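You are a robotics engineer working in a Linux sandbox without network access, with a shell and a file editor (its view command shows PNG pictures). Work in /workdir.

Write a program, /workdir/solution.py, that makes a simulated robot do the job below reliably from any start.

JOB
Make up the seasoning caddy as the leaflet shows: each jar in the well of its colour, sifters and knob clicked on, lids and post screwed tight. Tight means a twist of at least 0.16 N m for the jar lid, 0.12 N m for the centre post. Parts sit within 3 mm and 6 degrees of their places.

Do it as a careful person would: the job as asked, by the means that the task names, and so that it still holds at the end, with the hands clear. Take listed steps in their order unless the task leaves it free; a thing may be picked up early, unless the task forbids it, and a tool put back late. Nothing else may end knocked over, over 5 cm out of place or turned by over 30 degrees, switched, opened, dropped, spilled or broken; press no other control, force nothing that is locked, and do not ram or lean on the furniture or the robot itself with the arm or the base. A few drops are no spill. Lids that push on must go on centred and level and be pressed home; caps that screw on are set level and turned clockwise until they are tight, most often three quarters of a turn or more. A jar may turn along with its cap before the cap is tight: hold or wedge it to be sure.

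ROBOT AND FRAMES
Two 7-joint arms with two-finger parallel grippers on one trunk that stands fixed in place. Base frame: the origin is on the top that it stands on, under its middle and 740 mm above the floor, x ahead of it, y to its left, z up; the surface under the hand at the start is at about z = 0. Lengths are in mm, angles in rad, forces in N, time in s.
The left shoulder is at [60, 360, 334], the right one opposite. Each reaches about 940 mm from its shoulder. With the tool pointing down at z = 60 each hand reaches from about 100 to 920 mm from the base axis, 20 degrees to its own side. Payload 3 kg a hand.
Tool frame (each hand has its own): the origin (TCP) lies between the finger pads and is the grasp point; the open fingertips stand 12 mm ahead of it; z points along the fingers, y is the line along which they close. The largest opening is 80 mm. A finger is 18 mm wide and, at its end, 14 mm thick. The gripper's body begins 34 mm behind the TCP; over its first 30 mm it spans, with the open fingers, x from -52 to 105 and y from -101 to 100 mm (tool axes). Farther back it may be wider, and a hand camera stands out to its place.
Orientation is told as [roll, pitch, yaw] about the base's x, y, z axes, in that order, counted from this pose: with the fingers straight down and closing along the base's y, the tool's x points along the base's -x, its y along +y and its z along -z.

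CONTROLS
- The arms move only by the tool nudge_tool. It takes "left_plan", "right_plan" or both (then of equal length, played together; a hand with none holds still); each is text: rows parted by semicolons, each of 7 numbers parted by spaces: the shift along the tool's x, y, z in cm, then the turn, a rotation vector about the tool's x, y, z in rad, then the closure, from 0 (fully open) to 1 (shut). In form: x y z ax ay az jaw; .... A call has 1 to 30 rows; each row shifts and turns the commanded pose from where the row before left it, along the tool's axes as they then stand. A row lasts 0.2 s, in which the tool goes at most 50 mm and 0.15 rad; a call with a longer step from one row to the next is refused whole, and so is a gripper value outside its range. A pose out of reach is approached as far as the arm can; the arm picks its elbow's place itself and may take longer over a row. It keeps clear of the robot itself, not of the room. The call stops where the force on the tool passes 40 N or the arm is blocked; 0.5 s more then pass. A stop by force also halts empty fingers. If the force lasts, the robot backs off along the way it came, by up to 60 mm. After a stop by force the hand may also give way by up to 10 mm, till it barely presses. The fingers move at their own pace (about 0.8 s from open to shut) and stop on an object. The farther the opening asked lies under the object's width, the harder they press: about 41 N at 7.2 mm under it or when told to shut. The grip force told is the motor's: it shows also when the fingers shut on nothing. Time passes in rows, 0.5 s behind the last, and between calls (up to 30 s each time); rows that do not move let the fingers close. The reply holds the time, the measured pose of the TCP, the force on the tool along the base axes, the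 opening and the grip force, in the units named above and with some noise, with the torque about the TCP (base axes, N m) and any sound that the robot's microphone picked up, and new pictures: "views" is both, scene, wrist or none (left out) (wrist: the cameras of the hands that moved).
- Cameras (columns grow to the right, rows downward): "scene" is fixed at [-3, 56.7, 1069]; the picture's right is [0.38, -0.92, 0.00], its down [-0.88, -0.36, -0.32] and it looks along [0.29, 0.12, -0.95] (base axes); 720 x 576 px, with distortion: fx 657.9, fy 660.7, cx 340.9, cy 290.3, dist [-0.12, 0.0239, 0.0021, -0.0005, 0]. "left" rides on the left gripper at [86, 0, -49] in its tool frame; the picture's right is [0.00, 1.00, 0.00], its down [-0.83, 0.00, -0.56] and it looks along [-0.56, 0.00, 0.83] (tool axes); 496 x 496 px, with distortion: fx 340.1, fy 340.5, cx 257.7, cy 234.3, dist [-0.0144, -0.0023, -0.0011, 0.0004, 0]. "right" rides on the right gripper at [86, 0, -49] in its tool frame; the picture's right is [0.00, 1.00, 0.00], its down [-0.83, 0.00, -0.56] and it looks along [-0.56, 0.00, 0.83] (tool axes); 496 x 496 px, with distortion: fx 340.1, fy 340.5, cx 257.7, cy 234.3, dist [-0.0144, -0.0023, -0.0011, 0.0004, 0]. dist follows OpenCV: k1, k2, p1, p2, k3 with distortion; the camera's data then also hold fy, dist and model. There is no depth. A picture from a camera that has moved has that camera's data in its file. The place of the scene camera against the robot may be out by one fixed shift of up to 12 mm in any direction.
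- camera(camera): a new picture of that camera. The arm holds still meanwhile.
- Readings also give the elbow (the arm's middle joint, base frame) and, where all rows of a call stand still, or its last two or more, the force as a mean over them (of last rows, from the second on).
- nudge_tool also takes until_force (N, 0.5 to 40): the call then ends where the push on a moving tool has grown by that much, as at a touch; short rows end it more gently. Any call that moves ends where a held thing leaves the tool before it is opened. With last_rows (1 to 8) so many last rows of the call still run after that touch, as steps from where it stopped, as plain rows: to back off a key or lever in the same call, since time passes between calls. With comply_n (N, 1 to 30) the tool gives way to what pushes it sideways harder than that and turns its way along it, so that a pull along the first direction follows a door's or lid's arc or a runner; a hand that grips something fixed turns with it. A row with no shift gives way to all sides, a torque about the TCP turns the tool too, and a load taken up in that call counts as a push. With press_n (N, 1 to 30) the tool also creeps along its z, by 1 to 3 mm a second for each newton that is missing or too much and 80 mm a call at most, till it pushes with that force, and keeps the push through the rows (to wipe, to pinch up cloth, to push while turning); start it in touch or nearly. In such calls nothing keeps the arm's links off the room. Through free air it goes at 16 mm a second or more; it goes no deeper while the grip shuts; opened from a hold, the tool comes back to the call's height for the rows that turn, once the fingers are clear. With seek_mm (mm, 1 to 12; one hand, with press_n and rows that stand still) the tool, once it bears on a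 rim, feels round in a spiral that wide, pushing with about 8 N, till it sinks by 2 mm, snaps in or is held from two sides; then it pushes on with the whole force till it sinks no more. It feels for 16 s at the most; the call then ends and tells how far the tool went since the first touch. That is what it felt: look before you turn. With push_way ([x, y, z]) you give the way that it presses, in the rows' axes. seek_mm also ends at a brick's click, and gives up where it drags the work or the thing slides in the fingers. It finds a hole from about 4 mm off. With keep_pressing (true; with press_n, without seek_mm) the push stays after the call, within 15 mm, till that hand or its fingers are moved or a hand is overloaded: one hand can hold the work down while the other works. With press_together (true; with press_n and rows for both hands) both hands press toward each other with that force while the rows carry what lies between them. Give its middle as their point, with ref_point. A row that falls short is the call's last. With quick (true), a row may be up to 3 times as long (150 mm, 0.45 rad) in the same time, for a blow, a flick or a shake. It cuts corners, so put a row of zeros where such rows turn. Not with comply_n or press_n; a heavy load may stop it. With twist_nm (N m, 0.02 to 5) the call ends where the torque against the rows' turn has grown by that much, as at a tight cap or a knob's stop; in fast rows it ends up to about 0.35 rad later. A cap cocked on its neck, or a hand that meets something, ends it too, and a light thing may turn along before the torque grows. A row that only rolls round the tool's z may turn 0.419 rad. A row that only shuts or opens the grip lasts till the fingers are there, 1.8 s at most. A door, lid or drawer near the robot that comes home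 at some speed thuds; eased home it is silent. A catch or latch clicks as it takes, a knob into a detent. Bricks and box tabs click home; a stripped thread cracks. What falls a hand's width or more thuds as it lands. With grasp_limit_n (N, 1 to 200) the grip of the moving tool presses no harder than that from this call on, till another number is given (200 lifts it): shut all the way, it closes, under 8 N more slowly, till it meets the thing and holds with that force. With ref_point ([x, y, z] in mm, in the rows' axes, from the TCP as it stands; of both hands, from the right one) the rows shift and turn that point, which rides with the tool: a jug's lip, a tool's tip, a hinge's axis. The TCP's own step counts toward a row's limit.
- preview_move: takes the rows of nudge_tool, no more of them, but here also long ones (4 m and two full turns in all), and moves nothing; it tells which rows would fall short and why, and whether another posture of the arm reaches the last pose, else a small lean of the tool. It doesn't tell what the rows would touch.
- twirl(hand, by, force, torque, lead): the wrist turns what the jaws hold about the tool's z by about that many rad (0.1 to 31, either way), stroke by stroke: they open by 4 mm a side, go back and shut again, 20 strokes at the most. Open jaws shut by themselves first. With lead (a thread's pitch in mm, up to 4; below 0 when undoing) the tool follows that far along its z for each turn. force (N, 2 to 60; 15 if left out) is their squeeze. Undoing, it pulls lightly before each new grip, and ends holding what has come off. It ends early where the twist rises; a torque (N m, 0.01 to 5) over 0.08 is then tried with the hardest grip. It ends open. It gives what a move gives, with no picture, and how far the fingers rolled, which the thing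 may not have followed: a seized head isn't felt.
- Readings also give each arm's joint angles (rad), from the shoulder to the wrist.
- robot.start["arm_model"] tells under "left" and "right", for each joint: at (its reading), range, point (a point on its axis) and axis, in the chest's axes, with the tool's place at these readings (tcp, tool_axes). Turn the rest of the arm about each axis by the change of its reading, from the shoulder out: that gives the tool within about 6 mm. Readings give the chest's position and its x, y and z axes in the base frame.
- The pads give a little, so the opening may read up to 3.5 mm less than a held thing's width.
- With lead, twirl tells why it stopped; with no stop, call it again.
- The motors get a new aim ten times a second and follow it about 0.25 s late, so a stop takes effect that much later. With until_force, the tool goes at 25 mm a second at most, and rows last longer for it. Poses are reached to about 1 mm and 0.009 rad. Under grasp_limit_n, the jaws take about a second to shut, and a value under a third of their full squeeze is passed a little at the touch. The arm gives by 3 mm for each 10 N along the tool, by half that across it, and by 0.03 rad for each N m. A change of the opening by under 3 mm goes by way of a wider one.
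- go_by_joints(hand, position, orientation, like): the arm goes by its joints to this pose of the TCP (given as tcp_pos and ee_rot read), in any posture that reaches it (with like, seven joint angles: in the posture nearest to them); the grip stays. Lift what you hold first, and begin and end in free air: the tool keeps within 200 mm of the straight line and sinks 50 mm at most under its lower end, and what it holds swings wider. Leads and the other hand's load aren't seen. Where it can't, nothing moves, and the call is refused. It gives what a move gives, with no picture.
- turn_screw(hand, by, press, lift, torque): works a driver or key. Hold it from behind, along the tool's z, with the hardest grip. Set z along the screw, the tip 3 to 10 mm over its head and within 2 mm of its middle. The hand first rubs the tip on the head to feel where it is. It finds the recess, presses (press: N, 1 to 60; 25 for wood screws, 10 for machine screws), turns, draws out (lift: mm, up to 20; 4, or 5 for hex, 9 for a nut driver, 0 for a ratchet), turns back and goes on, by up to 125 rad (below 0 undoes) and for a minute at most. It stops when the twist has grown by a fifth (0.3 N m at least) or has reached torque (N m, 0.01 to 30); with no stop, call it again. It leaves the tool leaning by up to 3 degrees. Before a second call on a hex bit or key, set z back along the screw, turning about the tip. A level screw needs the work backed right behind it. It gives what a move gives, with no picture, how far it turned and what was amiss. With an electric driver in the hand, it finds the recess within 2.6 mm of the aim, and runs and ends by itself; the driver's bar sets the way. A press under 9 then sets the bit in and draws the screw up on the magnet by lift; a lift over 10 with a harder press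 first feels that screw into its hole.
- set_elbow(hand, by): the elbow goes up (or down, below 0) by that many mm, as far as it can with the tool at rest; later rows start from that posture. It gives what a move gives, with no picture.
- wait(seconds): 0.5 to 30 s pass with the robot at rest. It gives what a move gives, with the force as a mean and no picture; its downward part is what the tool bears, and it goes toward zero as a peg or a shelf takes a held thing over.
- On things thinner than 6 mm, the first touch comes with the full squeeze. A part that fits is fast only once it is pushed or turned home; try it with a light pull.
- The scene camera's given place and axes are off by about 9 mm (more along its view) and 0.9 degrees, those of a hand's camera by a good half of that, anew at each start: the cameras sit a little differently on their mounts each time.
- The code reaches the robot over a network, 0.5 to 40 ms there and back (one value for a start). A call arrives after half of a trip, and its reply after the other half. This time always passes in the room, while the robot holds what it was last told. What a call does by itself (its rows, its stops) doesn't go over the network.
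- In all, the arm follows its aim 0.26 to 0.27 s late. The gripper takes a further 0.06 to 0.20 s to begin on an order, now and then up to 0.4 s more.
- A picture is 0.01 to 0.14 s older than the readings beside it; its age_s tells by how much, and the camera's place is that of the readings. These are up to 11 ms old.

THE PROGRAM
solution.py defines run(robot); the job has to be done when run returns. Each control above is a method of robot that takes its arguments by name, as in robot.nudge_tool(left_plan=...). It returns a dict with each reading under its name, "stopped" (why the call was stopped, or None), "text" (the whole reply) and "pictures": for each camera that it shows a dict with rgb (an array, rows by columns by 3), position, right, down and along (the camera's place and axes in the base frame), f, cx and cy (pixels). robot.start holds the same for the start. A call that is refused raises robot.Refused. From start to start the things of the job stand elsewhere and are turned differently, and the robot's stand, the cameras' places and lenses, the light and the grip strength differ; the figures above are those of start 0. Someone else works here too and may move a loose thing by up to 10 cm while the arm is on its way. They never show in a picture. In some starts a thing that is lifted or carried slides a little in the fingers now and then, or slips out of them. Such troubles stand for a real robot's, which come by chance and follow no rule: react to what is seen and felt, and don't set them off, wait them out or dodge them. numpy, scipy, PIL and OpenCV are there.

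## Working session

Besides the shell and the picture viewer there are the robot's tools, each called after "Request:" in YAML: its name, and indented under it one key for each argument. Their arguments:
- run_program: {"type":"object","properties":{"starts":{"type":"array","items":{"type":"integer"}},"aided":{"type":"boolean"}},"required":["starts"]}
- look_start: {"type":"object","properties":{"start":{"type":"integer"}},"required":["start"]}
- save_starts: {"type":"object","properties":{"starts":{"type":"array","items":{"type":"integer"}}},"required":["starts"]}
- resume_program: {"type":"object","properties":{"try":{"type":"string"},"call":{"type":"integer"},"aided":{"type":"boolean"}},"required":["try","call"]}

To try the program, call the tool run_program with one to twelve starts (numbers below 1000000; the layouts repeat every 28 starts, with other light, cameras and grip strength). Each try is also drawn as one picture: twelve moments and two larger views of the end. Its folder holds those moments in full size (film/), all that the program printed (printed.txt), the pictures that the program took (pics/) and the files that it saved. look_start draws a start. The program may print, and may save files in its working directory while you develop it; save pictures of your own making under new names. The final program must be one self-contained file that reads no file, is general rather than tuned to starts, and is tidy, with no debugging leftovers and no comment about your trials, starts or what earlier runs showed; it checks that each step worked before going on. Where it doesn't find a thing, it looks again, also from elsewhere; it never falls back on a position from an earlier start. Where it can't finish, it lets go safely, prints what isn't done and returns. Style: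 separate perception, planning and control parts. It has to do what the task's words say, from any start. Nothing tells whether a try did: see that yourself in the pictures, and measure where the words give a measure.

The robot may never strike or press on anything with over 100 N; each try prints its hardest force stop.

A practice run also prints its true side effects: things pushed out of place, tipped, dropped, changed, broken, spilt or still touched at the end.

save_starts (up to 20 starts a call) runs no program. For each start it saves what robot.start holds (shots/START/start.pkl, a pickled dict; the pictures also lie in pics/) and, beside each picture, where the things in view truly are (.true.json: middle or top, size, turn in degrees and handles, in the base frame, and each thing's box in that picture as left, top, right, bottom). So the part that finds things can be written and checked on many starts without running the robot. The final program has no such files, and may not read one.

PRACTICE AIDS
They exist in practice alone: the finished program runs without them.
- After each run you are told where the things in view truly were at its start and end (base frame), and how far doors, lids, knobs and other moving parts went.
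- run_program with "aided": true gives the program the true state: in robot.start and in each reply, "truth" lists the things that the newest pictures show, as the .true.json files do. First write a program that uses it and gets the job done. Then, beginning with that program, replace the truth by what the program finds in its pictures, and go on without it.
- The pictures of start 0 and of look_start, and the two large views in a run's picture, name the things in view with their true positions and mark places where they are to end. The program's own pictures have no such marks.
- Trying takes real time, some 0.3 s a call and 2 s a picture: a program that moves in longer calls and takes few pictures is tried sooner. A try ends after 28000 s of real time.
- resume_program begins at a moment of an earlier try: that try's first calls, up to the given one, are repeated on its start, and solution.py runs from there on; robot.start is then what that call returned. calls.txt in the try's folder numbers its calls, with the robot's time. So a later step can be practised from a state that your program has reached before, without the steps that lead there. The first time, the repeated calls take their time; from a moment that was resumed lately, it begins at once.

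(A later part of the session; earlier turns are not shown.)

```bash
cd /workdir; cat src/s4b_plan.py
```

```text
# ======================================================================================================
# Planning: grasps, and which part goes where next
# ======================================================================================================

WIDTH = {"jar": 43.6, "sifter": 38.0, "lid": 46.0, "post": 21.3, "knob": 37.2}          # between the pads
GRASP_HEIGHT = {"jar": 70.0, "sifter": 13.0, "lid": 15.0, "post": 112.0, "knob": 19.0}  # of the TCP over the foot
OPENING = {kind: width + 15 for kind, width in WIDTH.items()}
APPROACH, HOVER = 55.0, 42.0                # the hand comes from so far along its fingers; a load from so high
UPRIGHT_REACH = (312.0, 755.0)              # from a shoulder's axis, where the hand works well pointing down
SLIGHT_TILTS = (0, 0.2, -0.2, 0.4, -0.4)
WIDE_TILTS = (*SLIGHT_TILTS, 0.6, -0.6, 0.8, -0.8, 1.0, -1.0)
ACROSS_TILTS = tuple(sign * (np.pi / 2 + tilt) for sign in (1, -1) for tilt in (0, 0.35, -0.35, 0.7, -0.7))


def grasps_of(name, tilts, by_foot=False):
    """Tool poses in a part's frame that hold it across its y axis."""
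    flip = shift(UP * SHAPES[name].height) @ rot_y(np.pi) if by_foot else np.eye(4)
    return flip @ shift(UP * GRASP_HEIGHT[name.split()[-1]]) @ rot_y(np.array(tilts, float)) @ TOOL_DOWN


def fingertips(tools, opening):
    return place(tools, grid([-9, 9], np.array([-12, 0, 0, 12]) + np.array([-1, -1, 1, 1]) * opening / 2, [12]))


def clear_of_floor(tools, part):
    """Tool poses lifted until the open fingertips stay above what the part lies on."""
    lowest = fingertips(tools, OPENING[part.kind])[..., 2].min(-1)
    return shift(np.maximum(0, max(part.cloud()[:, 2].min(), 0) + 1 - lowest)[..., None] * UP) @ tools


def straight(tool, offset, steps=4):
    """Tool poses along a shift given in base axes."""
    return shift(np.linspace(0, 1, steps + 1)[1:, None] * offset) @ tool


def beyond_reach(points, hands=HANDS):
    """By how much places lie outside the ring in which one of the hands works pointing down."""
    radii = np.array([length(points[..., :2] - SHOULDER[hand][:2]) for hand in hands])
    return np.maximum(0, np.maximum(UPRIGHT_REACH[0] - radii, radii - UPRIGHT_REACH[1])).min(0)


@dataclass(eq=False)
class Hold:
    """One hand at a part that rests somewhere."""
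    hand: str
    grasp_index: int
    pose: np.ndarray            # the part's, turned by its symmetry to suit the grasp
    tool: np.ndarray
    joints: np.ndarray
    approach: np.ndarray        # the posture drawn back along the fingers
    hover: np.ndarray           # the posture lifted straight up
    cost: float


@dataclass(eq=False)
class Move:
    """A part to pick up, and where it is to go: a seat, a spot on the table, or the other hand."""
    part: Part
    pick: Hold
    put: Hold = None
    seat: Seat = None

    @property
    def cost(self):
        return self.pick.cost + (self.put.cost + 0.2 * abs(self.pick.joints - self.put.joints).max() if self.put else 0)


def cheapest(options):
    return min(options, key=lambda option: option.cost, default=None)


def paired(part, picks, puts, seat=None):
    return [Move(part, pick, put, seat) for pick in picks for put in puts if pick.grasp_index == put.grasp_index]


class Planner:
    """Chooses holds and moves for one arm at a time; the other one waits in its rest posture."""

    def __init__(self, scene, joints_of):
        self.scene, self.joints_of = scene, joints_of
        self.rest = dict.fromkeys(HANDS)

    def room(self, hand, without=(), other_joints=None):
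        other_joints = self.rest[other_hand(hand)] if other_joints is None else other_joints
        return Room(hand, self.scene.points(without), self.scene.walls, other_joints)

    def holds(self, hand, part, grasps, without, near=None, each=2):
        """The best ways, `each` for every grasp, in which a hand can be at a part and come away from it."""
        room, opening, count = self.room(hand, without), OPENING[part.kind], 4 if part.shape.square else 24
        level_y = 0 if part.shape.square else np.arctan2(part.pose[2, 1], part.pose[2, 0])
        poses = np.repeat(part.pose @ rot_z(level_y + np.arange(count) * TURN / count), len(grasps), 0)
        indices = np.tile(np.arange(len(grasps)), count)
        tools = clear_of_floor(poses @ grasps[indices], part)
        lift = tools[:, 2, 3] - (poses @ grasps[indices])[:, 2, 3]
        gaps = room.hand_gap(tools[:, None] @ shift(-UP * np.linspace(0, APPROACH, 4)[:, None]), opening).min(1)
        tips = fingertips(tools, opening)
        on_board = (tips[..., 2] < self.scene.table.lookup(ndimage.maximum_filter(self.scene.floor, 3), tips)).mean(1)
        usable = np.flatnonzero((gaps > 1.5) & (lift < (4.5 if part.kind == "sifter" else 8)) & (tools[:, 2, 2] < -0.4))
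        costs, postures = room.best_postures(tools[usable], near)
        costs += (np.maximum(0, 14 - gaps) / 4 + 6 * on_board + lift / 4 + 5 * (1 + tools[:, 2, 2])
                  + 8 * abs(tools[:, 2, 1]))[usable]
        found = []
        for cost, joints, i in sorted(zip(costs, postures, usable), key=lambda option: option[0]):
            if np.isfinite(cost) and sum(hold.grasp_index == indices[i] for hold in found) < each:
                paths = [room.free_path(joints, straight(tools[i], offset), opening)
                         for offset in (-APPROACH * tools[i, :3, 2], HOVER * UP)]
                if all(len(path) == 4 for path in paths):
                    found.append(Hold(hand, indices[i], poses[i], tools[i], joints, paths[0][-1], paths[1][-1], cost))
        return found

    def picks(self, hand, part, grasps, each=2):
        without = [other for other in self.scene.parts if part in other.stack()]
        return self.holds(hand, part, grasps, without, self.joints_of(hand), each)

    def seat_holds(self, hand, seat, grasps=None):
        """Holds at a seat.  Only a jar is put in by a tilted hand."""
        if grasps is None:
            grasps = grasps_of(seat.name, SLIGHT_TILTS if seat.name.endswith("jar") else [0])
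        return self.holds(hand, Part(seat.name, seat.pose), grasps, seat.base.stack()[:-1], each=4)

    def direct_move(self, puts):
        """The best move of a level part straight to its seat; `puts` maps a hand and a seat to its holds."""
        moves, picks = [], {}
        for (hand, seat), holds in puts.items():
            grasps = grasps_of(seat.name, SLIGHT_TILTS if seat.name.endswith("jar") else [0])
            for part in (part for part in self.scene.loose(seat.name) if part.stands):
                if (hand, part) not in picks:
                    picks[hand, part] = self.picks(hand, part, grasps, each=3)
                moves += paired(part, picks[hand, part], holds, seat)
        return cheapest(moves)

    def spots(self, part, hand, next_hands, room_needed):
        """Free spots, the handiest first, where one hand may leave a part for one of the next hands."""
        spots, room = self.scene.free_spots([part])
        cost = (beyond_reach(spots, [hand]) / 60 - np.minimum(room, 110) / 40 + length(spots - part.middle) / 500
                + np.maximum(0, 290 - length(spots - self.scene.caddy.middle)) / 50)
        radii = np.array([length(spots[:, :2] - SHOULDER[next_hand][:2]) for next_hand in next_hands])
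        usable = (room > room_needed) & ((radii > UPRIGHT_REACH[0] + 25) & (radii < UPRIGHT_REACH[1] - 20)).any(0)
        chosen = []
        for spot in spots[usable][np.argsort(cost[usable])]:
            if len(chosen) < 8 and all(length(spot - other) > 70 for other in chosen):
                chosen.append(spot)
        return chosen

    def table_holds(self, hand, part, grasps, next_hands, lying=False):
        """Holds that leave a part on a free spot of the table, standing or lying."""
        found = []
        for rank, spot in enumerate(self.spots(part, hand, next_hands, 95 if lying else 56)):
            poses = [shift(spot)]
            if lying:
                laid = shift(UP * part.shape.half_width) @ rot_y(np.pi / 2) @ shift(-UP * part.shape.height / 2)
                poses = shift(spot) @ rot_z(np.arange(8) * TURN / 8) @ laid
            for pose in poses:
                there = Part(part.name, pose)
                if not lying or any(self.holds(h, there, grasps_of(part.name, WIDE_TILTS), [part]) for h in next_hands):
                    found += self.holds(hand, there, grasps, [part])
            if found and (rank or lying):
                break
        return found

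    def relocation(self, part, next_hands):
        """A move that brings an ill-placed part nearer to standing where one of the next hands can take it."""
        if part.pose[2, 2] < -0.5:
            grasps = grasps_of(part.name, WIDE_TILTS, by_foot=True)
            return cheapest([Move(part, pick) for hand in HANDS for pick in self.picks(hand, part, grasps)])
        for tilts in [WIDE_TILTS] + [ACROSS_TILTS] * (part.kind in ("jar", "post") and not part.stands):
            grasps, moves = grasps_of(part.name, tilts), []
            for hand in HANDS:
                picks = self.picks(hand, part, grasps)
                used = sorted({pick.grasp_index for pick in picks})
                puts = self.table_holds(hand, part, grasps[used], next_hands, tilts is ACROSS_TILTS) if used else []
                for put in puts:
                    put.grasp_index = used[put.grasp_index]
                moves += paired(part, picks, puts)
            if moves:
                return cheapest(moves)
        return None

    def handover(self, giver, name, grasp):
        """Where the other hand can take a part that is held by its foot: the giver's posture and the taker's hold."""
        taker, opening = other_hand(giver), OPENING[name.split()[-1]]
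        x, y, z, yaw, roll = grid([330, 420, 510], [-80, 0, 80], [400, 470], [-0.6, 0, 0.6], np.arange(8) * TURN / 8).T
        poses = shift(np.c_[x, y, z]) @ rot_z(yaw) @ rot_x(np.sign(SHOULDER[giver][1]) * np.pi / 2) @ rot_z(roll)
        tools = {giver: poses @ grasp, taker: poses @ rot_z(np.pi / 2) @ grasps_of(name, [0])}
        rooms = {hand: Room(hand, self.scene.points(), self.scene.walls, None) for hand in HANDS}
        costs, joints = zip(*[rooms[hand].best_postures(tools[hand]) for hand in (giver, taker)])
        for i in np.argsort(sum(costs))[:40]:
            path = rooms[taker].free_path(joints[1][i], straight(tools[taker][i], -90 * tools[taker][i, :3, 2]), opening)
            if np.isfinite(sum(costs)[i]) and len(path) == 4 and self.room(taker, (), joints[0][i]).arm_gap(path[-1]) > 0:
                return joints[0][i], path[-1]
        raise Trouble(f"the hands cannot meet to turn the {name} over")

    def free_turn(self, hand, seat, way, most):
        """How far the hand can turn about a seat's axis from where it is, clockwise if `way` is -1."""
        room, joints = self.room(hand, seat.base.stack()[:-1]), self.joints_of(hand)
        tools = about(seat.pose[:3, 3], rot_z(way * np.arange(0.1, most + 0.15, 0.1))) @ room.arm.tool(joints)
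        return max(0.1 * len(room.free_path(joints, tools, OPENING[seat.name])) - 0.1, 0)

    def caddy_shifts(self):
        """Straight shifts of the caddy through free room that bring its middle within reach, and no shift."""
        scene, centre = self.scene, self.scene.caddy.pose[:2, 3]
        things = np.r_[scene.points([part for part in scene.parts if scene.caddy in part.stack()]), STAND]
        tree = cKDTree(np.r_[things[things[:, 2] < 120], scene.table.cells[scene.floor.ravel() > 0]][:, :2])
        shifts = grid(np.arange(-120, 121, 8), np.arange(-120, 121, 8))
        gaps = tree.query(centre + np.linspace(0, 1, 6)[:, None, None] * shifts)[0] - scene.caddy.shape.half_width
        free = gaps.min(0) > min(gaps[0, 0] - 1, 8)
        cost = beyond_reach(centre + shifts) + length(shifts) / 5 + np.maximum(0, 20 - gaps[-1]) / 2
        return [np.zeros(3)] + [np.r_[offset, 0] for offset in shifts[free][np.argsort(cost[free])[:7:3]]]

    def caddy_move(self, seats):
        """A way to turn and shift the caddy, by a jar without a lid, so that more of these seats come in reach.

        Returns the jar, the hold on it and the motions (base frame) to go through, or None.
        """
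        caddy, places = self.scene.caddy, np.array([seat.pose[:3, 3] for seat in seats])
        places = np.r_[places, [caddy.pose[:3, 3]] * 2]
        carried = [part for part in self.scene.parts if caddy in part.stack()]
        lidded = [part.stack()[-2] for part in carried if part.kind == "lid"]

        def worth(motions):
            beyond = beyond_reach(place(motions, places))
            return (beyond == 0).sum(-1) - np.minimum(beyond, 150).sum(-1) / 400

        ways = []
        for offset, way in product(self.caddy_shifts(), (1, -1)):
            turns = about(caddy.pose[:3, 3] + offset, rot_z(way * np.arange(0.1, 3.5, 0.1))) @ shift(offset)
            motions = np.concatenate([straight(np.eye(4), offset, int(length(offset) / 10) + 1), turns])
            ways.append((motions, worth(motions) - np.arange(len(motions)) / 100))
        best, options = worth(np.eye(4)) + 0.3, None
        for hand, jar in product(HANDS, [part for part in carried if part.kind == "jar" and part not in lidded]):
            room = self.room(hand, carried)
            for hold, (motions, values) in product(self.picks(hand, jar, grasps_of(jar.name, SLIGHT_TILTS), 4), ways):
                values = values - hold.cost / 20
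                if values.max() > best:
                    path = room.free_path(hold.joints, motions[:values.argmax() + 1] @ hold.tool, OPENING["jar"])
                    for end in np.argsort(-values[:len(path)])[:4]:
                        tool = motions[end] @ hold.tool
                        away = room.free_path(path[end], straight(tool, -APPROACH * tool[:3, 2]), OPENING["jar"])
                        if values[end] > best and len(away) == 4:
                            best, options = values[end], (jar, hold, motions[:end + 1])
        return options
```

```bash
cd /workdir; cat src/s5_rig.py src/s6_skills.py
```

```text
# ======================================================================================================
# Control: the robot's calls
# ======================================================================================================

class Rig:
    """The robot's controls, with its latest readings."""

    def __init__(self, robot):
        self.robot, self.state = robot, robot.start
        self.jaw = {hand: min(max(1 - self.opening(hand) / 80, 0), 1) for hand in HANDS}
        self.sounds = []

    def tool(self, hand):
        return pose_from_reading(self.state[hand + "_tcp_pos"], self.state[hand + "_ee_rot"])

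    def joints(self, hand):
        return np.array(self.state[hand + "_joint angles"])

    def opening(self, hand):
        return self.state[hand + "_opening"]

    def grips(self, hand, kind):
        """Whether the shut fingers are as far apart as a part of this kind is wide."""
        return self.jaw[hand] == 1 and abs(self.opening(hand) - WIDTH[kind]) < 3.5

    def balls(self, hand):
        """Balls that fill an arm, its hand and its fingers."""
        return np.concatenate([ARMS[hand].balls(self.joints(hand))[0],
                               carry_balls(self.tool(hand), hand_balls(self.opening(hand)))])

    def _call(self, control, **arguments):
        try:
            reply = getattr(self.robot, control)(**arguments)
        except self.robot.Refused as refusal:
            raise Trouble(f"{control} was refused: {refusal}") from None
        if "left_tcp_pos" in reply:
            self.state = reply
        if reply.get("heard"):
            self.sounds.append(str(reply["heard"]))
        return reply

    def picture(self, hand):
        return self._call("camera", camera=hand)["pictures"][hand]

    def wait(self):
        self._call("wait", seconds=1.0)

    def glide(self, hand, joints, tool=None):
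        """Goes by the joints to a posture, or to a tool pose in the posture nearest to it."""
        tool = ARMS[hand].tool(joints) if tool is None else tool
        reply = self._call("go_by_joints", hand=hand, position=tool[:3, 3].tolist(),
                           orientation=angles_of(tool).tolist(), like=np.asarray(joints).tolist())
        if reply["stopped"] or length(self.tool(hand)[:3, 3] - tool[:3, 3]) > 6:
            raise Trouble(f"the {hand} arm did not arrive: {reply['stopped']}")

    def travel(self, hand, way):
        """Goes through a row of postures, in legs short enough to be taken straight."""
        for first, second in zip(way, way[1:]):
            legs = int(abs(second - first)[:6].max() / 1.1) + 1
            for joints in np.linspace(first, second, legs + 1)[1:]:
                self.glide(hand, joints)

    def nudge(self, hand, steps, **options):
        """Plays steps (poses relative to the tool), in as few calls as may be; tells whether one was stopped."""
        rows = [" ".join(f"{number:.5f}" for number in (*(untwist(step) / [10, 10, 10, 1, 1, 1]), self.jaw[hand]))
                for step in steps]
        for first in range(0, len(rows), 30):
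            reply = self._call("nudge_tool", **{hand + "_plan": "; ".join(rows[first:first + 30])}, **options)
            if reply["stopped"]:
                return True
        return False

    def sweep(self, hand, legs, **options):
        """Goes straight from pose to pose; each comes with its pace in mm per row."""
        here, steps = self.tool(hand), []
        for goal, pace in legs:
            change = untwist(inverse(here) @ goal)
            rows = int(max(length(change[:3]) / pace, length(change[3:]) / min(pace / 100, 0.14))) + 1
            between = twist(np.linspace(0, 1, rows + 1)[:, None] * change)
            here, steps = goal, steps + list(inverse(between[:-1]) @ between[1:])
        return self.nudge(hand, steps, **options)

    def slide(self, hand, offset, pace=12.0, **options):
        """Shifts the tool by an offset given in base axes."""
        return self.sweep(hand, [(shift(offset) @ self.tool(hand), pace)], **options)

    def turn(self, hand, centre, angle, pace, **options):
        """Turns the tool about the upright line through a point, by `pace` rad per row."""
        rows, tool = int(np.ceil(abs(angle) / pace - 1e-6)), self.tool(hand)
        return self.nudge(hand, [inverse(tool) @ about(centre, rot_z(angle / rows)) @ tool] * rows, **options)

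    def set_opening(self, hand, opening):
        jaw = min(max(1 - opening / 80, 0), 1)
        if jaw != self.jaw[hand] or opening and abs(self.opening(hand) - opening) > 3:
            self.jaw[hand] = jaw
            self.nudge(hand, [np.eye(4)])


# ======================================================================================================
# Control: travelling and looking
# ======================================================================================================

CRUISE, BLIND_CRUISE = 120.0, 300.0         # how high the hand and its load travel, after and before the survey
SEARCH_ORDER = [colour + " jar" for colour in COLOURS] + ["post", "knob", "lid", "sifter"]


@dataclass(eq=False)
class Load:
    """A part in a hand; poses are in the tool frame."""
    hand: str
    part: Part
    pose: np.ndarray
    looks_like: np.ndarray      # its pose as the hand's camera made it out

    def balls(self):
        return carry_balls(self.pose, self.part.shape.balls)


class Scout:
    """Moves the arms through the room, one at a time, and finds things with their cameras."""

    def __init__(self, robot):
        self.rig, self.rng = Rig(robot), np.random.default_rng(0)
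        self.scene = Scene(np.concatenate([self.rig.balls(hand) for hand in HANDS]), self.rng)
        self.planner = Planner(self.scene, self.rig.joints)
        pictures = robot.start["pictures"]
        self.cameras = {hand: Camera(inverse(self.rig.tool(hand)) @ given_pose(pictures[hand])) for hand in HANDS}
        self.survey_views = [self.view(hand, pictures[hand]) for hand in HANDS]
        self.cruise, self.parked, self.load = BLIND_CRUISE, set(), None

    def view(self, hand, picture=None):
        """A picture of a hand's camera, with what the robot itself and the leaflets hide in it."""
        view = View(picture or self.rig.picture(hand), self.cameras[hand])
        fingers = self.rig.balls(hand)[-2 * len(FINGER_BALLS):] + [0, 0, 0, 2]
        links = ARMS[hand].balls(self.rig.joints(hand))[0][LINK_OF_BALL < 4]
        view.fixed_depth = view.depth_with(np.concatenate([
            fingers, links, self.rig.balls(other_hand(hand)), balls_at(STAND[::3], 10),
            balls_at(self.scene.leaflets, 8)]))
        return view

    def travel(self, hand, goals):
        """Takes an arm to the first of these postures that it finds a way to."""
        self.parked.discard(hand)
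        load = self.load if self.load and self.load.hand == hand else None
        room = self.planner.room(hand, other_joints=self.rig.joints(other_hand(hand)))
        trouble = Trouble(f"there is no way for the {hand} arm")
        for goal in goals:
            way = Route(room, self.rig.joints(hand), goal, self.rig.opening(hand), load and load.balls(),
                        self.cruise, self.rng).find()
            try:
                if way:
                    return self.rig.travel(hand, way)
            except Trouble as failure:
                trouble = failure
                if load and not self.rig.grips(hand, load.part.kind):
                    break
        raise trouble

    def park(self, hand):
        if hand not in self.parked:
            self.travel(hand, plan_rest(Room(hand, self.scene.points(), self.scene.walls, None)))
            self.parked.add(hand)
            self.planner.rest[hand] = self.rig.joints(hand)

    def go(self, hand, goals):
        self.park(other_hand(hand))
        self.travel(hand, goals)

    def look(self, target, distances, hands=HANDS, unlike=(), **manner):
        """A view of a place from the first distance that allows one, unlike the given views; or None."""
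        eyes = [view.pose[:3, 3] for view in unlike]
        for distance in distances:
            plans = {hand: plan_look(self.planner.room(hand), self.cameras[hand].mount, np.asarray(target, float),
                                     distance, self.rig.joints(hand), self.rig.opening(hand), eyes, **manner)
                     for hand in hands}
            for hand in sorted(filter(plans.get, hands), key=lambda h: plans[h][0][0] + (h in self.parked)):
                try:
                    self.go(hand, [joints for _, joints in plans[hand]])
                    return self.view(hand)
                except Trouble:
                    continue
        return None

    def look_around(self, target, distances, count, hands=HANDS):
        """Views of a place from several sides."""
        views = []
        for _ in range(count):
            views += filter(None, [self.look(target, distances, hands, views)])
        return views

    def scan(self, rows, distance, first_y):
        """Views of the whole table from above; each hand works outwards as far as it sees the table go on."""
        views = []
        for hand, side in zip(HANDS, (1, -1)):
            for step in range(5):
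                y = first_y + side * 250 * (step + (side > 0))
                _, left, right = self.scene.table.extent()
                if step and not right + 100 < y < left - 30:
                    break
                for x in rows[::(-1) ** step]:
                    views += filter(None, [self.look([x, y, 0], [distance], [hand], floor=self.cruise, steep=2.5)])
                self.scene.map_table(self.survey_views + views)
        self.survey_views += views
        return views

    def survey(self):
        """Maps the table, finds the parts and learns how the cameras sit."""
        for hand, side in (("right", -1), ("left", 1)):
            self.park(other_hand(hand))
            tools = shift([360, side * 330, 430]) @ rot_z(side * np.array([1.2, 1.0, 1.4])) @ TOOL_DOWN
            costs, postures = self.planner.room(hand).best_postures(tools)
            self.go(hand, postures[np.isfinite(costs)])
            self.survey_views.append(self.view(hand))
            self.scene.map_table(self.survey_views)
        self.scan((450, 170), 470, 0)
        views = self.survey_views
        align_cameras(views, list(self.cameras.values()))
        self.scene.map_table(views)
        self.scene.map_leaflets(views)
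        if not self.scene.find_caddy(views) and not self.scene.find_caddy(self.scan((310,), 400, -125)):
            raise Trouble("the caddy is nowhere to be seen")
        for name in SEARCH_ORDER:
            self.scene.find(name, views)
        self.scene.map_clutter(views)
        self.cruise = CRUISE
        self.parked.clear()
        close = [view for hand in HANDS[::-1] for view in self.look_around(self.scene.caddy.middle, (220, 300, 400), 3, [hand])]
        self.scene.calibrate(views + close, list(self.cameras.values()))
        self.park("right")

    def search(self, name, around):
        """Looks for a lacking part near a place, from more and more sides, then all over the table."""
        if around is not None:
            views = []
            for distances in ((280, 360), (280, 360), (340, 420), (420, 500)):
                views += filter(None, [self.look([*around[:2], 20], distances, unlike=views)])
                if len(views) > 1 and self.scene.find(name, views, around, 60 * len(views)):
                    return
        for rows, first_y in (((330, 90), -125), ((540, 250), -60)):
            if self.scene.find(name, self.scan(rows, 400, first_y)):
                return
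        raise Trouble(f"a {name} is nowhere to be seen")

    def find_caddy_again(self, reach):
        for distances in ((260, 340, 420), (400, 480)):
            views = self.look_around(self.scene.caddy.middle, distances, 2)
            if views and self.scene.refind_caddy(views, reach):
                return
        raise Trouble("the caddy is not where it was")


# ======================================================================================================
# Control: handling the parts
# ======================================================================================================

# How far above its final place a part meets what it goes on, where it comes to rest, and the push (N) it gets.
FITTING = {"jar": (18.0, 0.0, 6), "sifter": (6.5, 0.0, 14), "lid": (18.6, 5.0, 5), "post": (12.0, 3.0, 5),
           "knob": (11.0, 0.0, 16)}
# The twist (N m) that it is given, and the least and the most turn (rad) in which it comes tight.
THREADS = {"lid": (0.24, 3.0, 20.0), "post": (0.19, 6.0, 40.0)}


class Missing(Trouble):
    """A part is not where it was believed to be."""

    def __init__(self, part):
        super().__init__(f"the {part.name} is not where it was")
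        self.part = part


class Fitter(Scout):
    """Picks parts up and fits them."""

    def reach_for(self, part, hold):
        """Brings the open fingers round a part; returns its pose, turned to suit the grasp."""
        hand, before, stood = hold.hand, part.pose, part.stands
        self.go(hand, [hold.approach])
        self.rig.set_opening(hand, OPENING[part.kind])
        if not self.scene.confirm(part, self.view(hand)):
            raise Missing(part)
        motion = part.pose @ inverse(before)
        tool = clear_of_floor(motion @ hold.tool, part)
        if angle_between(tool, hold.tool) > 0.13 or length((tool - hold.tool)[:3, 3]) > 12 or stood > part.stands:
            raise Trouble(f"the {part.name} lies otherwise than it seemed from afar")
        legs = [(tool @ shift(-UP * back), pace) for back, pace in ((APPROACH - 8, 4), (6, 5), (0, 2))]
        if self.rig.sweep(hand, legs, until_force=5):
            short = length((self.rig.tool(hand) - tool)[:3, 3])
            self.rig.slide(hand, -tool[:3, 2] * (1 if short < 3 else APPROACH - short))
            if short >= 3:
                part.sights = []
                raise Trouble(f"the fingers met something on their way to the {part.name}")
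        return motion @ hold.pose

    def grip(self, hand, part):
        self.rig.set_opening(hand, 0)
        if not self.rig.grips(hand, part.kind):
            self.let_go(hand, part.kind)
            raise Missing(part)

    def let_go(self, hand, kind):
        self.rig.set_opening(hand, OPENING[kind])
        self.rig.slide(hand, -APPROACH * self.rig.tool(hand)[:3, 2])

    def take_up(self, hand, part, pose):
        """Notes a gripped part as the load: the pads have squared it up and centred it between them."""
        tool = self.rig.tool(hand)
        pose = inverse(tool) @ pose
        pose = turned_onto(pose[:3, 1], np.array([0, 1, 0])) @ pose
        pose[1, 3] = 0
        self.load = Load(hand, part, pose, held_pose(part.name, pose, self.view(hand), tool))

    def pick(self, part, hold):
        pose = self.reach_for(part, hold)
        self.grip(hold.hand, part)
        self.scene.parts.remove(part)
        self.take_up(hold.hand, part, pose)
        self.rig.slide(hold.hand, HOVER * UP)
        self.check_load()

    def check_load(self):
        if not self.rig.grips(self.load.hand, self.load.part.kind):
            raise Trouble(f"the {self.load.part.name} slipped out of the fingers")

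    def view_past_load(self):
        """A view from the loaded hand; it also shows whether the load has slid in the fingers."""
        load = self.load
        self.check_load()
        view, tool = self.view(load.hand), self.rig.tool(load.hand)
        seen = held_pose(load.part.name, load.looks_like, view, tool)
        slide = seen @ inverse(load.looks_like)
        cloud = place(load.pose, load.part.shape.cloud)
        if length(place(slide, cloud) - cloud).max() > 1.5:
            load.pose, load.looks_like = slide @ load.pose, seen
        view.fixed_depth = view.depth_with(carry_balls(tool, load.balls()))
        return view

    def lower(self, pose, entry, beyond, force):
        """Lowers the load to a pose, gently from `entry` above it on; returns how far above it was stopped."""
        hand, tool = self.load.hand, pose @ inverse(self.load.pose)
        start = shift(UP * (entry + 6)) @ tool
        for _ in range(2):
            if length((self.rig.tool(hand) - start)[:3, 3]) > 0.6:
                self.rig.glide(hand, self.rig.joints(hand), start)
        self.rig.sweep(hand, [(shift(-UP * beyond) @ tool, max(1.2, (entry + 7 + beyond) / 20))], until_force=force)
        self.check_load()
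        return self.rig.tool(hand)[2, 3] - tool[2, 3]

    def leave_load(self, pose, base=None):
        hand, part, self.load = self.load.hand, self.load.part, None
        part.pose, part.base, part.sights = pose, base, []
        self.scene.parts.append(part)
        self.let_go(hand, part.kind)

    def set_down(self, hold=None):
        """Stands the load on a free spot of the table."""
        load = self.load
        hold = hold or cheapest(self.planner.table_holds(load.hand, load.part, inverse(load.pose)[None], HANDS))
        if not hold:
            raise Trouble(f"there is no room to put the {load.part.name} down")
        self.go(load.hand, [hold.hover])
        self.view_past_load()
        if self.lower(hold.pose, 4, 12, 4) > 7:
            self.rig.slide(load.hand, HOVER * UP)
            self.scene.clutter = np.r_[self.scene.clutter, place(hold.pose, grid([-20, 20], [-20, 20], [10]))]
            raise Trouble(f"something lies where the {load.part.name} was to be put down")
        self.leave_load(hold.pose)

    def turn_over(self):
        """Hands a load that is held by its foot over to the other hand."""
        load = self.load
        giver, taker, part = load.hand, other_hand(load.hand), load.part
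        giving, taking = self.planner.handover(giver, part.name, inverse(load.pose))
        self.go(giver, [giving])
        self.rig.set_opening(taker, OPENING[part.kind])
        self.travel(taker, [taking])
        self.view_past_load()
        pose = self.rig.tool(giver) @ load.pose @ rot_z(np.pi / 2)
        tool = pose @ grasps_of(part.name, [0])[0]
        if not self.rig.sweep(taker, [(tool @ shift(-UP * 50), 5), (tool, 4)], until_force=5):
            self.rig.set_opening(taker, 0)
        if not self.rig.grips(taker, part.kind):
            self.let_go(taker, part.kind)
            raise Trouble(f"the {taker} hand could not take the {part.name}")
        self.let_go(giver, part.kind)
        self.take_up(taker, part, pose)

    def mount(self, seat, hold):
        """Brings the load to its seat, fits it there and lets go."""
        hand, part = self.load.hand, self.load.part
        entry, rest, force = FITTING[part.kind]
        turn = inverse(seat.pose) @ hold.pose
        self.go(hand, [hold.hover])
        for _ in range(3):
            if not self.scene.confirm(seat.base, self.view_past_load()):
                raise Missing(seat.base)
            if lean(inverse(hold.tool) @ seat.pose @ turn @ inverse(self.load.pose)) > 0.12:
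                raise Trouble(f"the {part.name} has tipped in the fingers")
            self.rig.sounds.clear()
            height = self.lower(seat.pose @ turn @ shift(UP * rest), entry - rest, 6, force)
            clicked = any("snap" in sound for sound in self.rig.sounds)
            if clicked if part.kind in ("sifter", "knob") else height < 3.5:
                if part.kind in THREADS:
                    self.screw(seat)
                return self.leave_load(seat.pose @ turn, seat.base)
            self.rig.slide(hand, UP * (HOVER - rest - height), 6)
        raise Trouble(f"the {part.name} does not go on")

    def screw(self, seat):
        """Turns the load clockwise, stroke by stroke, until it is tight."""
        hand, kind, centre = self.load.hand, self.load.part.kind, seat.pose[:3, 3]
        torque, least, most = THREADS[kind]
        turned = 0.0
        while turned < most:
            stroke, before = self.planner.free_turn(hand, seat, -1, 2.9), self.rig.tool(hand)
            stopped = stroke > 0.3 and self.rig.turn(hand, centre, -stroke, 0.1, twist_nm=torque, press_n=4)
            turned += angle_between(before, self.rig.tool(hand))
            if stopped:
                if turned < least:
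                    raise Trouble(f"the {kind} jams on its thread")
                return
            back = self.planner.free_turn(hand, seat, 1, 2.9)
            if back < 0.4:
                raise Trouble(f"the hand has no room to turn the {kind}")
            self.rig.set_opening(hand, WIDTH[kind] + 11)
            self.rig.turn(hand, centre, back, 0.38)
            self.rig.slide(hand, (centre - self.rig.tool(hand)[:3, 3]) * [1, 1, 0])
            self.rig.set_opening(hand, 0)
            self.check_load()
        raise Trouble(f"the {kind} does not come tight")

    def move_caddy(self, jar, hold, motions):
        """Drags the caddy over the table by a jar in its well."""
        hand = hold.hand
        self.reach_for(jar, hold)
        self.grip(hand, jar)
        start = self.rig.tool(hand)
        tools = np.concatenate([[start], shift(2 * UP) @ motions @ start])
        self.rig.sweep(hand, [(tool, 10.5) for tool in tools[1:]])
        moved = self.rig.tool(hand) @ inverse(start) @ self.scene.caddy.pose
        self.let_go(hand, "jar")
        self.scene.move(self.scene.caddy, shift(moved[:3, 3] * [1, 1, 0]) @ rot_z(np.arctan2(moved[1, 0], moved[0, 0])))
        self.find_caddy_again(24)
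```

```bash
cd /workdir; cat src/s7_job.py src/s2e_scene.py src/s2d_parts.py
```

```text
# ======================================================================================================
# The job
# ======================================================================================================

STEPS = ("jar", "sifter", "lid", "post", "knob")        # the leaflet's order
PATIENCE = 12                                           # setbacks that one of these steps may have


class Job(Fitter):
    """Makes up the caddy, and recovers from what goes wrong on the way."""

    def __init__(self, robot):
        super().__init__(robot)
        self.last_seen = {}         # where a part of some name went missing

    def carry_out(self, move):
        self.pick(move.part, move.pick)
        if move.seat:
            self.mount(move.seat, move.put)
        elif move.put:
            self.set_down(move.put)
        else:
            self.turn_over()
            self.set_down()

    def advance(self, kind):
        """Makes one move towards filling the seats for a kind of part."""
        scene, planner = self.scene, self.planner
        seats = scene.open_seats(kind)
        puts = {key: holds for key in product(HANDS, seats) if (holds := planner.seat_holds(*key))}
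        in_reach = {seat for _, seat in puts}
        middle_beyond = beyond_reach(scene.caddy.middle) > 0 and not any(
            planner.seat_holds(hand, seats_for("post", scene.parts)[0]) for hand in HANDS)
        last_handle = kind == "lid" and len(in_reach) == 1 and (len(seats) > 1 or middle_beyond)
        if not in_reach or last_handle:
            turn = planner.caddy_move(seats)
            if turn:
                return self.move_caddy(*turn)
        for name in {seat.name for seat in in_reach}:
            if not scene.loose(name) or name in self.last_seen:
                return self.search(name, self.last_seen.pop(name, None))
        move = planner.direct_move(puts)
        for seat in () if move else in_reach:
            for part in scene.loose(seat.name):
                move = move or planner.relocation(part, [hand for hand, other in puts if other.name == seat.name])
        if not move:
            raise Trouble(f"no {kind} can be brought to its place")
        return self.carry_out(move)

    def recover(self, trouble):
        """Frees the hands after a setback, and looks for what has gone missing."""
        if self.load:
            hand, part = self.load.hand, self.load.part
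            self.rig.wait()
            if self.rig.grips(hand, part.kind):
                self.set_down()
            else:
                self.last_seen[part.name], self.load = self.rig.tool(hand)[:3, 3], None
                self.rig.set_opening(hand, OPENING[part.kind])
        if isinstance(trouble, Missing):
            part = trouble.part
            if self.scene.caddy in part.stack():
                self.find_caddy_again(108)
            else:
                self.scene.parts.remove(part)
                self.last_seen[part.name] = part.middle

    def fit_all(self, kind):
        setbacks, trouble = 0, None
        for _ in range(40):
            try:
                if trouble:
                    self.recover(trouble)
                    trouble = None
                if not self.scene.open_seats(kind):
                    return
                self.advance(kind)
            except Trouble as setback:
                print(f"Setback: {setback}")
                setbacks, trouble = setbacks + 1, trouble or setback
                if setbacks > PATIENCE:
                    break
        raise Trouble(f"the {kind} step was given up")

    def withdraw(self):
        """Puts down what is held and takes both hands clear."""
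        for action in [self.set_down] * bool(self.load) + [partial(self.park, hand) for hand in HANDS]:
            try:
                action()
            except Trouble as trouble:
                print(f"While withdrawing: {trouble}")

    def report(self):
        mounted = [part.name for part in self.scene.parts if part.base]
        undone = [f"{NEEDED[name] - mounted.count(name)} x {name}" for name in SEARCH_ORDER
                  if mounted.count(name) < NEEDED[name]]
        print("Not fitted: " + ", ".join(undone) if undone else "The caddy is made up.")


def run(robot):
    job = Job(robot)
    try:
        job.survey()
        for kind in STEPS:
            job.fit_all(kind)
    except Trouble as trouble:
        print(f"Stopped: {trouble}")
    job.withdraw()
    job.report()


# ======================================================================================================
# Perception: all that is known of the scene
# ======================================================================================================

NEAR_WALLS = np.array([700.0, 540.0, -1300.0])      # back, left, right: counted as walls till more table is seen
IN_FINGERS = np.diag([2.5, 0.3, 2.5, 0.015, 0.08, 0.015])


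class Scene:
    """The table, the parts and the other things on it."""

    def __init__(self, robot_balls, rng):
        self.rng, self.table, self.parts = rng, TableMap(), []
        taken = (robot_balls[:, :2] + robot_balls[:, 3:]).max(0) + 20
        self.walls = self.near_walls = np.r_[np.maximum(NEAR_WALLS[:2], taken), NEAR_WALLS[2]]
        self.floor = self.table.heights()
        self.leaflets = self.clutter = np.zeros((0, 3))

    @property
    def caddy(self):
        return next((part for part in self.parts if part.name == "caddy"), None)

    def lacking(self, name):
        return NEEDED[name] - sum(part.name == name for part in self.parts)

    def loose(self, name):
        return [part for part in self.parts if part.name == name and not part.base]

    def open_seats(self, kind):
        return [seat for seat in seats_for(kind, self.parts)
                if not any(part.name == seat.name and part.base is seat.base for part in self.parts)]

    def points(self, without=()):
        """Points on everything that stands on the table."""
        return np.concatenate([self.leaflets, self.clutter] + [p.cloud() for p in self.parts if p not in without])

    def sights(self, views, without=()):
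        balls = np.concatenate([np.zeros((0, 4))] + [part.balls() for part in self.parts if part not in without])
        return [(view, view.depth_with(balls)) for view in views]

    def floors_near(self, point):
        """The heights on which a loose part may stand about here."""
        if length(point[:2] - self.caddy.pose[:2, 3]) < self.caddy.shape.half_width:
            return [CADDY_TOP]
        return np.unique(self.table.lookup(self.floor, point[:2] + grid([-32, 0, 32], [-32, 0, 32])))

    def free_spots(self, without=()):
        """Middles of level, empty patches of the table, and how far the nearest thing is from each."""
        (back, left, right), cells, patch = self.table.extent(), self.table.cells[:, :2], np.ones((11, 11))
        seen = ndimage.binary_erosion(ndimage.binary_closing(self.table.floors() >= 0, patch), patch)
        level = ndimage.minimum_filter(self.floor, 11) == ndimage.maximum_filter(self.floor, 11)
        inside = ((cells > [100, right + 100]) & (cells < [back - 130, left - 130])).all(1)
        spots = np.c_[cells, self.floor.ravel()][(seen & level).ravel() & inside]
        return spots, cKDTree(np.r_[self.points(without), STAND][:, :2]).query(spots[:, :2])[0]

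    def move(self, part, pose):
        """Gives a part a new pose; what is mounted on it goes along."""
        motion = pose @ inverse(part.pose)
        for other in self.parts:
            if part in other.stack():
                other.pose = motion @ other.pose

    def map_table(self, views):
        """Takes the cameras' colour casts, the table's plan and its walls from these views."""
        for cached in (colour_features, background, evidence, floor_shares):
            cached.cache_clear()
        for camera in {view.camera for view in views}:
            camera.cast = colour_cast([view for view in views if view.camera is camera])
        self.table = TableMap()
        for view in views:
            self.table.add(view, view.fixed_depth)
        self.walls = np.r_[np.maximum(self.near_walls[:2], self.table.extent()[:2]), NEAR_WALLS[2]]
        self.floor = self.table.heights()

    def map_leaflets(self, views):
        poses = find_leaflets(views, self.table.extent(), self.rng)
        self.leaflets = np.concatenate([np.zeros((0, 3))] + [leaflet_points(pose) for pose in poses])
        for view in views:
            view.fixed_depth = view.depth_with(balls_at(self.leaflets, 8))

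    def map_clutter(self, views):
        self.clutter = find_clutter(self.sights(views), self.table.extent())
        self._clear_clutter(self.parts)

    def _clear_clutter(self, parts):
        """Forgets the clutter that these parts account for."""
        for part in parts:
            self.clutter = self.clutter[cKDTree(part.cloud()[:, :2]).query(self.clutter[:, :2])[0] > 24]

    def _cells(self, around, reach):
        back, left, right = self.table.extent()
        low, high = np.array([-60, right]), np.array([back, left])
        if around is not None:
            low, high = np.maximum(low, around[:2] - reach), np.minimum(high, around[:2] + reach)
        xs, ys = (np.arange(first, max(last, first + 12), 6) for first, last in zip(low, high))
        return grid(xs, ys).reshape(len(xs), -1, 2)

    def find_caddy(self, views):
        """Looks for the caddy anywhere in these views; tells whether it is there."""
        sights, best = self.sights(views), (0.0, None)
        for spot in likely_places("caddy", sights, self._cells(None, 0), np.array([300, 0]))[:8]:
            starts = shift(np.r_[spot, 0]) @ rot_z(np.arange(36) * TURN / 36) @ inverse(well_pose("purple"))
            starts[:, 2, 3], near = 0, in_sight(np.r_[spot, 25], sights, 6)
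            caddy = Part("caddy", search_caddy(starts, [(SHAPES["caddy"], np.eye(4))], near, self.rng), near)
            best = max(best, (grade(caddy, near, SLIDING, FROM_AFAR), caddy), key=lambda fit: fit[0])
        self.parts += [best[1]] if best[1] else []
        return best[1] is not None

    def refind_caddy(self, views, reach):
        """Looks for the caddy, with its jars, within `reach` of its last place; tells whether it is there."""
        caddy = self.caddy
        jars = [part for part in self.parts if part.base is caddy and part.kind == "jar"]
        members = [(part.shape, inverse(caddy.pose) @ part.pose) for part in [caddy] + jars]
        steps = np.arange(-reach, reach + 1, 12)
        x, y, yaw = grid(steps, steps, np.linspace(-1, 1, 7) * reach / 200).T
        sights = self.sights(views, [part for part in self.parts if caddy in part.stack()])
        self.move(caddy, search_caddy(shift(np.c_[x, y, 0 * x]) @ caddy.pose @ rot_z(yaw), members, sights, self.rng))
        caddy.sights = self.sights(views, [caddy])
        fitted = Part("caddy", caddy.pose)
        value = grade(fitted, caddy.sights, SLIDING, FROM_CLOSE)
        self.move(caddy, fitted.pose)
        return value > 0

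    def find(self, name, views, around=None, reach=0.0):
        """Looks for the lacking loose parts of a name, anywhere or within `reach` of a place.

        The farther from the caddy something lies, the better it has to match to count as a part of its kit.
        """
        sights, fits, lacking = self.sights(views), [], self.lacking(name)
        expected = self.caddy.middle if around is None else around
        for spot in likely_places(name, sights, self._cells(around, reach), expected)[:lacking + 9]:
            if sum(value > 0.5 for value, _ in fits) >= lacking:
                break
            value, part = identify(name, spot, sights, self.floors_near(spot), self.rng)
            if part and not under_stand(part.middle) and not any(overlap(part, p) for p in self.parts):
                value -= max(0, length(part.middle - self.caddy.middle) - 620) / 400
                rivals = [fit for fit in fits if overlap(part, fit[1])]
                if all(value > fit[0] for fit in rivals):
                    fits = [fit for fit in fits if fit not in rivals] + [(value, part)]
        found = [part for value, part in sorted(fits, key=lambda fit: -fit[0])[:lacking] if value > 0.15]
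        self.parts += found
        self._clear_clutter(found)
        return found

    def confirm(self, part, view):
        """Whether a close view shows a part about where it is believed to be; if so it refines the pose."""
        sights = self.sights([view], part.stack()[:-1] or [part])
        trial, fixed = Part(part.name, part.pose, sights), part.base or part is self.caddy
        if fixed:
            value = grade(trial, sights, SLIDING, FROM_CLOSE)
        else:
            value = settle(trial, self.floors_near(part.middle), FROM_CLOSE)
        if value < 0:
            return False
        if part.sights and length(trial.middle - part.middle) < (1.5 if fixed else 5):
            trial.sights = sights + part.sights[:3]
            if fixed:
                grade(trial, trial.sights, SLIDING, FROM_AFAR)
            else:
                settle(trial, self.floors_near(part.middle), FROM_AFAR)
        part.sights = trial.sights
        self.move(part, trial.pose)
        return True

    def calibrate(self, views, cameras):
        """Refines how the cameras sit, together with the places of the level parts."""
        parts = [part for part in self.parts if part.stands and part.kind in ("caddy", "sifter", "lid")]
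        for part in parts:
            part.sights = in_sight(part.middle, self.sights(views, [part]), 8)
        for _ in range(2):
            fit_edges({part: part.sights for part in parts}, {part: SLIDING for part in parts}, cameras)
        for part in self.parts:
            if part is not self.caddy:
                part.sights = in_sight(part.middle, self.sights(views, [part]), 5) or part.sights
                settle(part, self.floors_near(part.middle), FROM_AFAR)


def overlap(part, other):
    """Whether two fits claim the same room."""
    return other.shape.contains(place(inverse(other.pose), part.cloud()), 2).mean() > 0.1 or (
        length(part.middle - other.middle) < 20)


def held_pose(name, pose, view, tool):
    """Where a view shows a part that is believed to be held at this pose; both poses are in the tool frame."""
    part, axes = Part(name, tool @ pose), np.kron(np.eye(2), tool[:3, :3])
    grade(part, [(view, view.fixed_depth)], axes @ IN_FINGERS, (14, *FROM_CLOSE))
    return inverse(tool) @ part.pose


# ======================================================================================================
# Perception: finding the parts
# ======================================================================================================

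ANY_WAY = np.diag([5, 5, 4, 0.15, 0.15, 0.15])
SLIDING = np.diag([4, 4, 0.1, 0, 0, 0.1])
FROM_AFAR, FROM_CLOSE = (4, 3, 3, 2, 2), (10, 7, 5, 3, 2, 2)     # pixels within which edges are sought


def resting_ways(name):
    """The turns in which a loose part may lie, in groups that look alike."""
    kind = name.split()[-1]
    ways = [rot_z(np.arange(3 if SHAPES[name].square else 1) * np.pi / 6)]
    if kind in ("jar", "post"):
        ways.append(rot_z(np.arange(20) * TURN / 20) @ rot_y(np.pi / 2))
    return ways


def likely_places(name, sights, cells, expected):
    """Where in a plan of cells (rows, columns, xy) the colours of a part show; clear and near places first."""
    material, heights = {"sifter": ("white", [12]), "lid": ("black", [20]), "knob": ("brown", [18]),
                         "post": ("brown", [16, 70]), "caddy": ("purple", [20])}.get(
        name, (name.split()[0], [25, 52]))
    peaks = []
    for height in heights:
        points = np.dstack([cells, np.full(cells.shape[:2], height)]).reshape(-1, 3)
        total, seen = np.zeros((2, len(points)))
        for view, depth in sights:
            values, shown = sample(view, depth, place(inverse(view.pose), points), evidence(view, material))
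            total += (1 + values) * shown
            seen += shown
        plan = ndimage.gaussian_filter((total / (seen + 0.5)).reshape(cells.shape[:2]), 1.0)
        best = (plan == ndimage.maximum_filter(plan, 9)) & (plan > 0.55)
        peaks += zip(plan[best], cells[best])
    places = []
    for _, cell in sorted(peaks, key=lambda peak: length(peak[1] - expected[:2]) / 700 - peak[0]):
        if all(length(cell - other) > 22 for other in places):
            places.append(cell)
    return places


def in_sight(point, sights, most):
    """The nearest of the sights that show a point."""
    seen = [place(inverse(view.pose), point[None]) for view, _ in sights]
    order = sorted(range(len(sights)), key=lambda index: length(seen[index][0]))
    return [sights[i] for i in order if sights[i][0].shows(seen[i] * 0.85, sights[i][1])[1][0]][:most]


def search_pose(name, starts, sights, floors, rng):
    """The pose of a loose part, near one of the starts, that its colours support best."""
    shape = SHAPES[name]
    centre = shift(UP * shape.height / 2)

    def drop(poses):
        lowest = (poses[:, 2, :3] @ (shape.cloud[::2] - centre[:3, 3]).T).min(1) + poses[:, 2, 3]
        return shift((np.clip(lowest, min(floors), max(floors)) - lowest)[:, None] * UP) @ poses

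    def score(poses):
        return colour_score(shape, poses @ inverse(centre), sights)[0]

    rocking = 0.04 if name == "post" else 0.1
    return climb(score, drop(starts @ centre), [5, 5, 4, rocking, rocking, 0.15], rng, drop)[0] @ inverse(centre)


def grade(part, sights, spread, reaches):
    """Fits a part to its edges.  Returns how well edges and colours bear it out: above 0 it is there."""
    support = fit_edges({part: sights}, {part: spread}, reaches=reaches)[part]
    (score,), (area,) = colour_score(part.shape, part.pose[None], sights)
    return support + 0.6 * score / (area + 300) - 0.7


def levelled(part, floor, ray):
    """The pose of a part stood straight on a floor, on its foot or on its head; its middle moves along a ray."""
    axis, middle = part.pose[:3, 2], part.middle
    straight = about(middle, turned_onto(axis, UP * np.sign(axis[2]))) @ part.pose
    return shift(ray * (floor + part.shape.height / 2 - middle[2]) / ray[2]) @ straight


def shows_socket(knob):
    """Whether a dark hole shows in the top of a knob, which then lies on its head."""
    depths = []
    for view, _ in knob.sights[:3]:
        seen = place(inverse(view.pose), knob.middle[None] + UP * knob.shape.height / 2)
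        (pixel,), scale = view.pixels(seen)[0], view.focal[0] / seen[0, 2]
        size = 2 * int(8 * scale) + 1
        patch = np.log(cv2.getRectSubPix(view.rgb, (3 * size, 3 * size), pixel.tolist()).mean(2) + 8)
        patch = ndimage.gaussian_filter(patch, max(0.8 * scale, 0.5))
        middle = slice(5 * size // 4, -(5 * size // 4))
        depths.append(ndimage.black_tophat(patch, size)[middle, middle].max())
    return np.median(depths) > 0.7


def settle(part, floors, reaches):
    """Fits a loose part to its sights, level on one of the floors unless it clearly leans.  Returns its grade.

    The round knob hardly shows a lean, so at a board's edge it is never taken to be level.
    """
    free = Part(part.name, part.pose)
    fits = [(grade(free, part.sights, ANY_WAY, reaches) - 0.06, free.pose)]
    if part.kind == "knob":
        part.pose = free.pose
        if shows_socket(part) != (part.pose[2, 2] < 0):
            free.pose = about(free.middle, rot_x(np.pi)) @ free.pose
            fits = [(grade(free, part.sights, ANY_WAY, reaches) - 0.06, free.pose)]
        fits, floors = ([], floors) if len(floors) == 1 and abs(free.pose[2, 2]) > 0.8 else (fits, [])
    for floor in floors if abs(free.pose[2, 2]) > 0.8 else []:
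        level = Part(part.name, levelled(free, floor, free.middle - part.sights[0][0].pose[:3, 3]))
        fits.append((grade(level, part.sights, SLIDING, reaches[-4:]), level.pose))
    value, part.pose = max(fits, key=lambda fit: fit[0])
    return value


def identify(name, spot, sights, floors, rng):
    """The best fit of a loose part of this name near a spot: its grade and the part."""
    sights, fits = in_sight(np.r_[spot, 25], sights, 6), [(-np.inf, None)]
    for turns in resting_ways(name) if sights else []:
        along = np.arange(-48, 49, 16) if name == "post" and len(turns) > 1 else [0]
        aside = np.arange(-24, 25, 8) if name.endswith("jar") else [-8, 0, 8]
        starts = (turns[:, None] @ shift(grid([0], [0], along) - UP * SHAPES[name].height / 2)).reshape(-1, 4, 4)
        starts = shift(grid(aside, aside, [0]) + [*spot, 0])[:, None] @ starts
        part = Part(name, search_pose(name, starts.reshape(-1, 4, 4), sights, floors, rng), sights)
        near = length(sights[0][0].pose[:3, 3] - part.middle) < 300
        fits.append((settle(part, floors, FROM_CLOSE if near else FROM_AFAR), part))
    return max(fits, key=lambda fit: fit[0])


def search_caddy(starts, members, sights, rng):
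    """The caddy's pose that the colours support best; `members` pairs shapes with their poses in its frame."""
    def score(poses):
        return sum(colour_score(shape, poses @ offset, sights)[0] for shape, offset in members)

    rough = np.concatenate([score(chunk) for chunk in np.array_split(starts, len(starts) // 500 + 1)])
    return climb(score, starts[np.argsort(-rough)[:12]], [6, 6, 0, 0, 0, 0.1], rng, rounds=7)[0]
```

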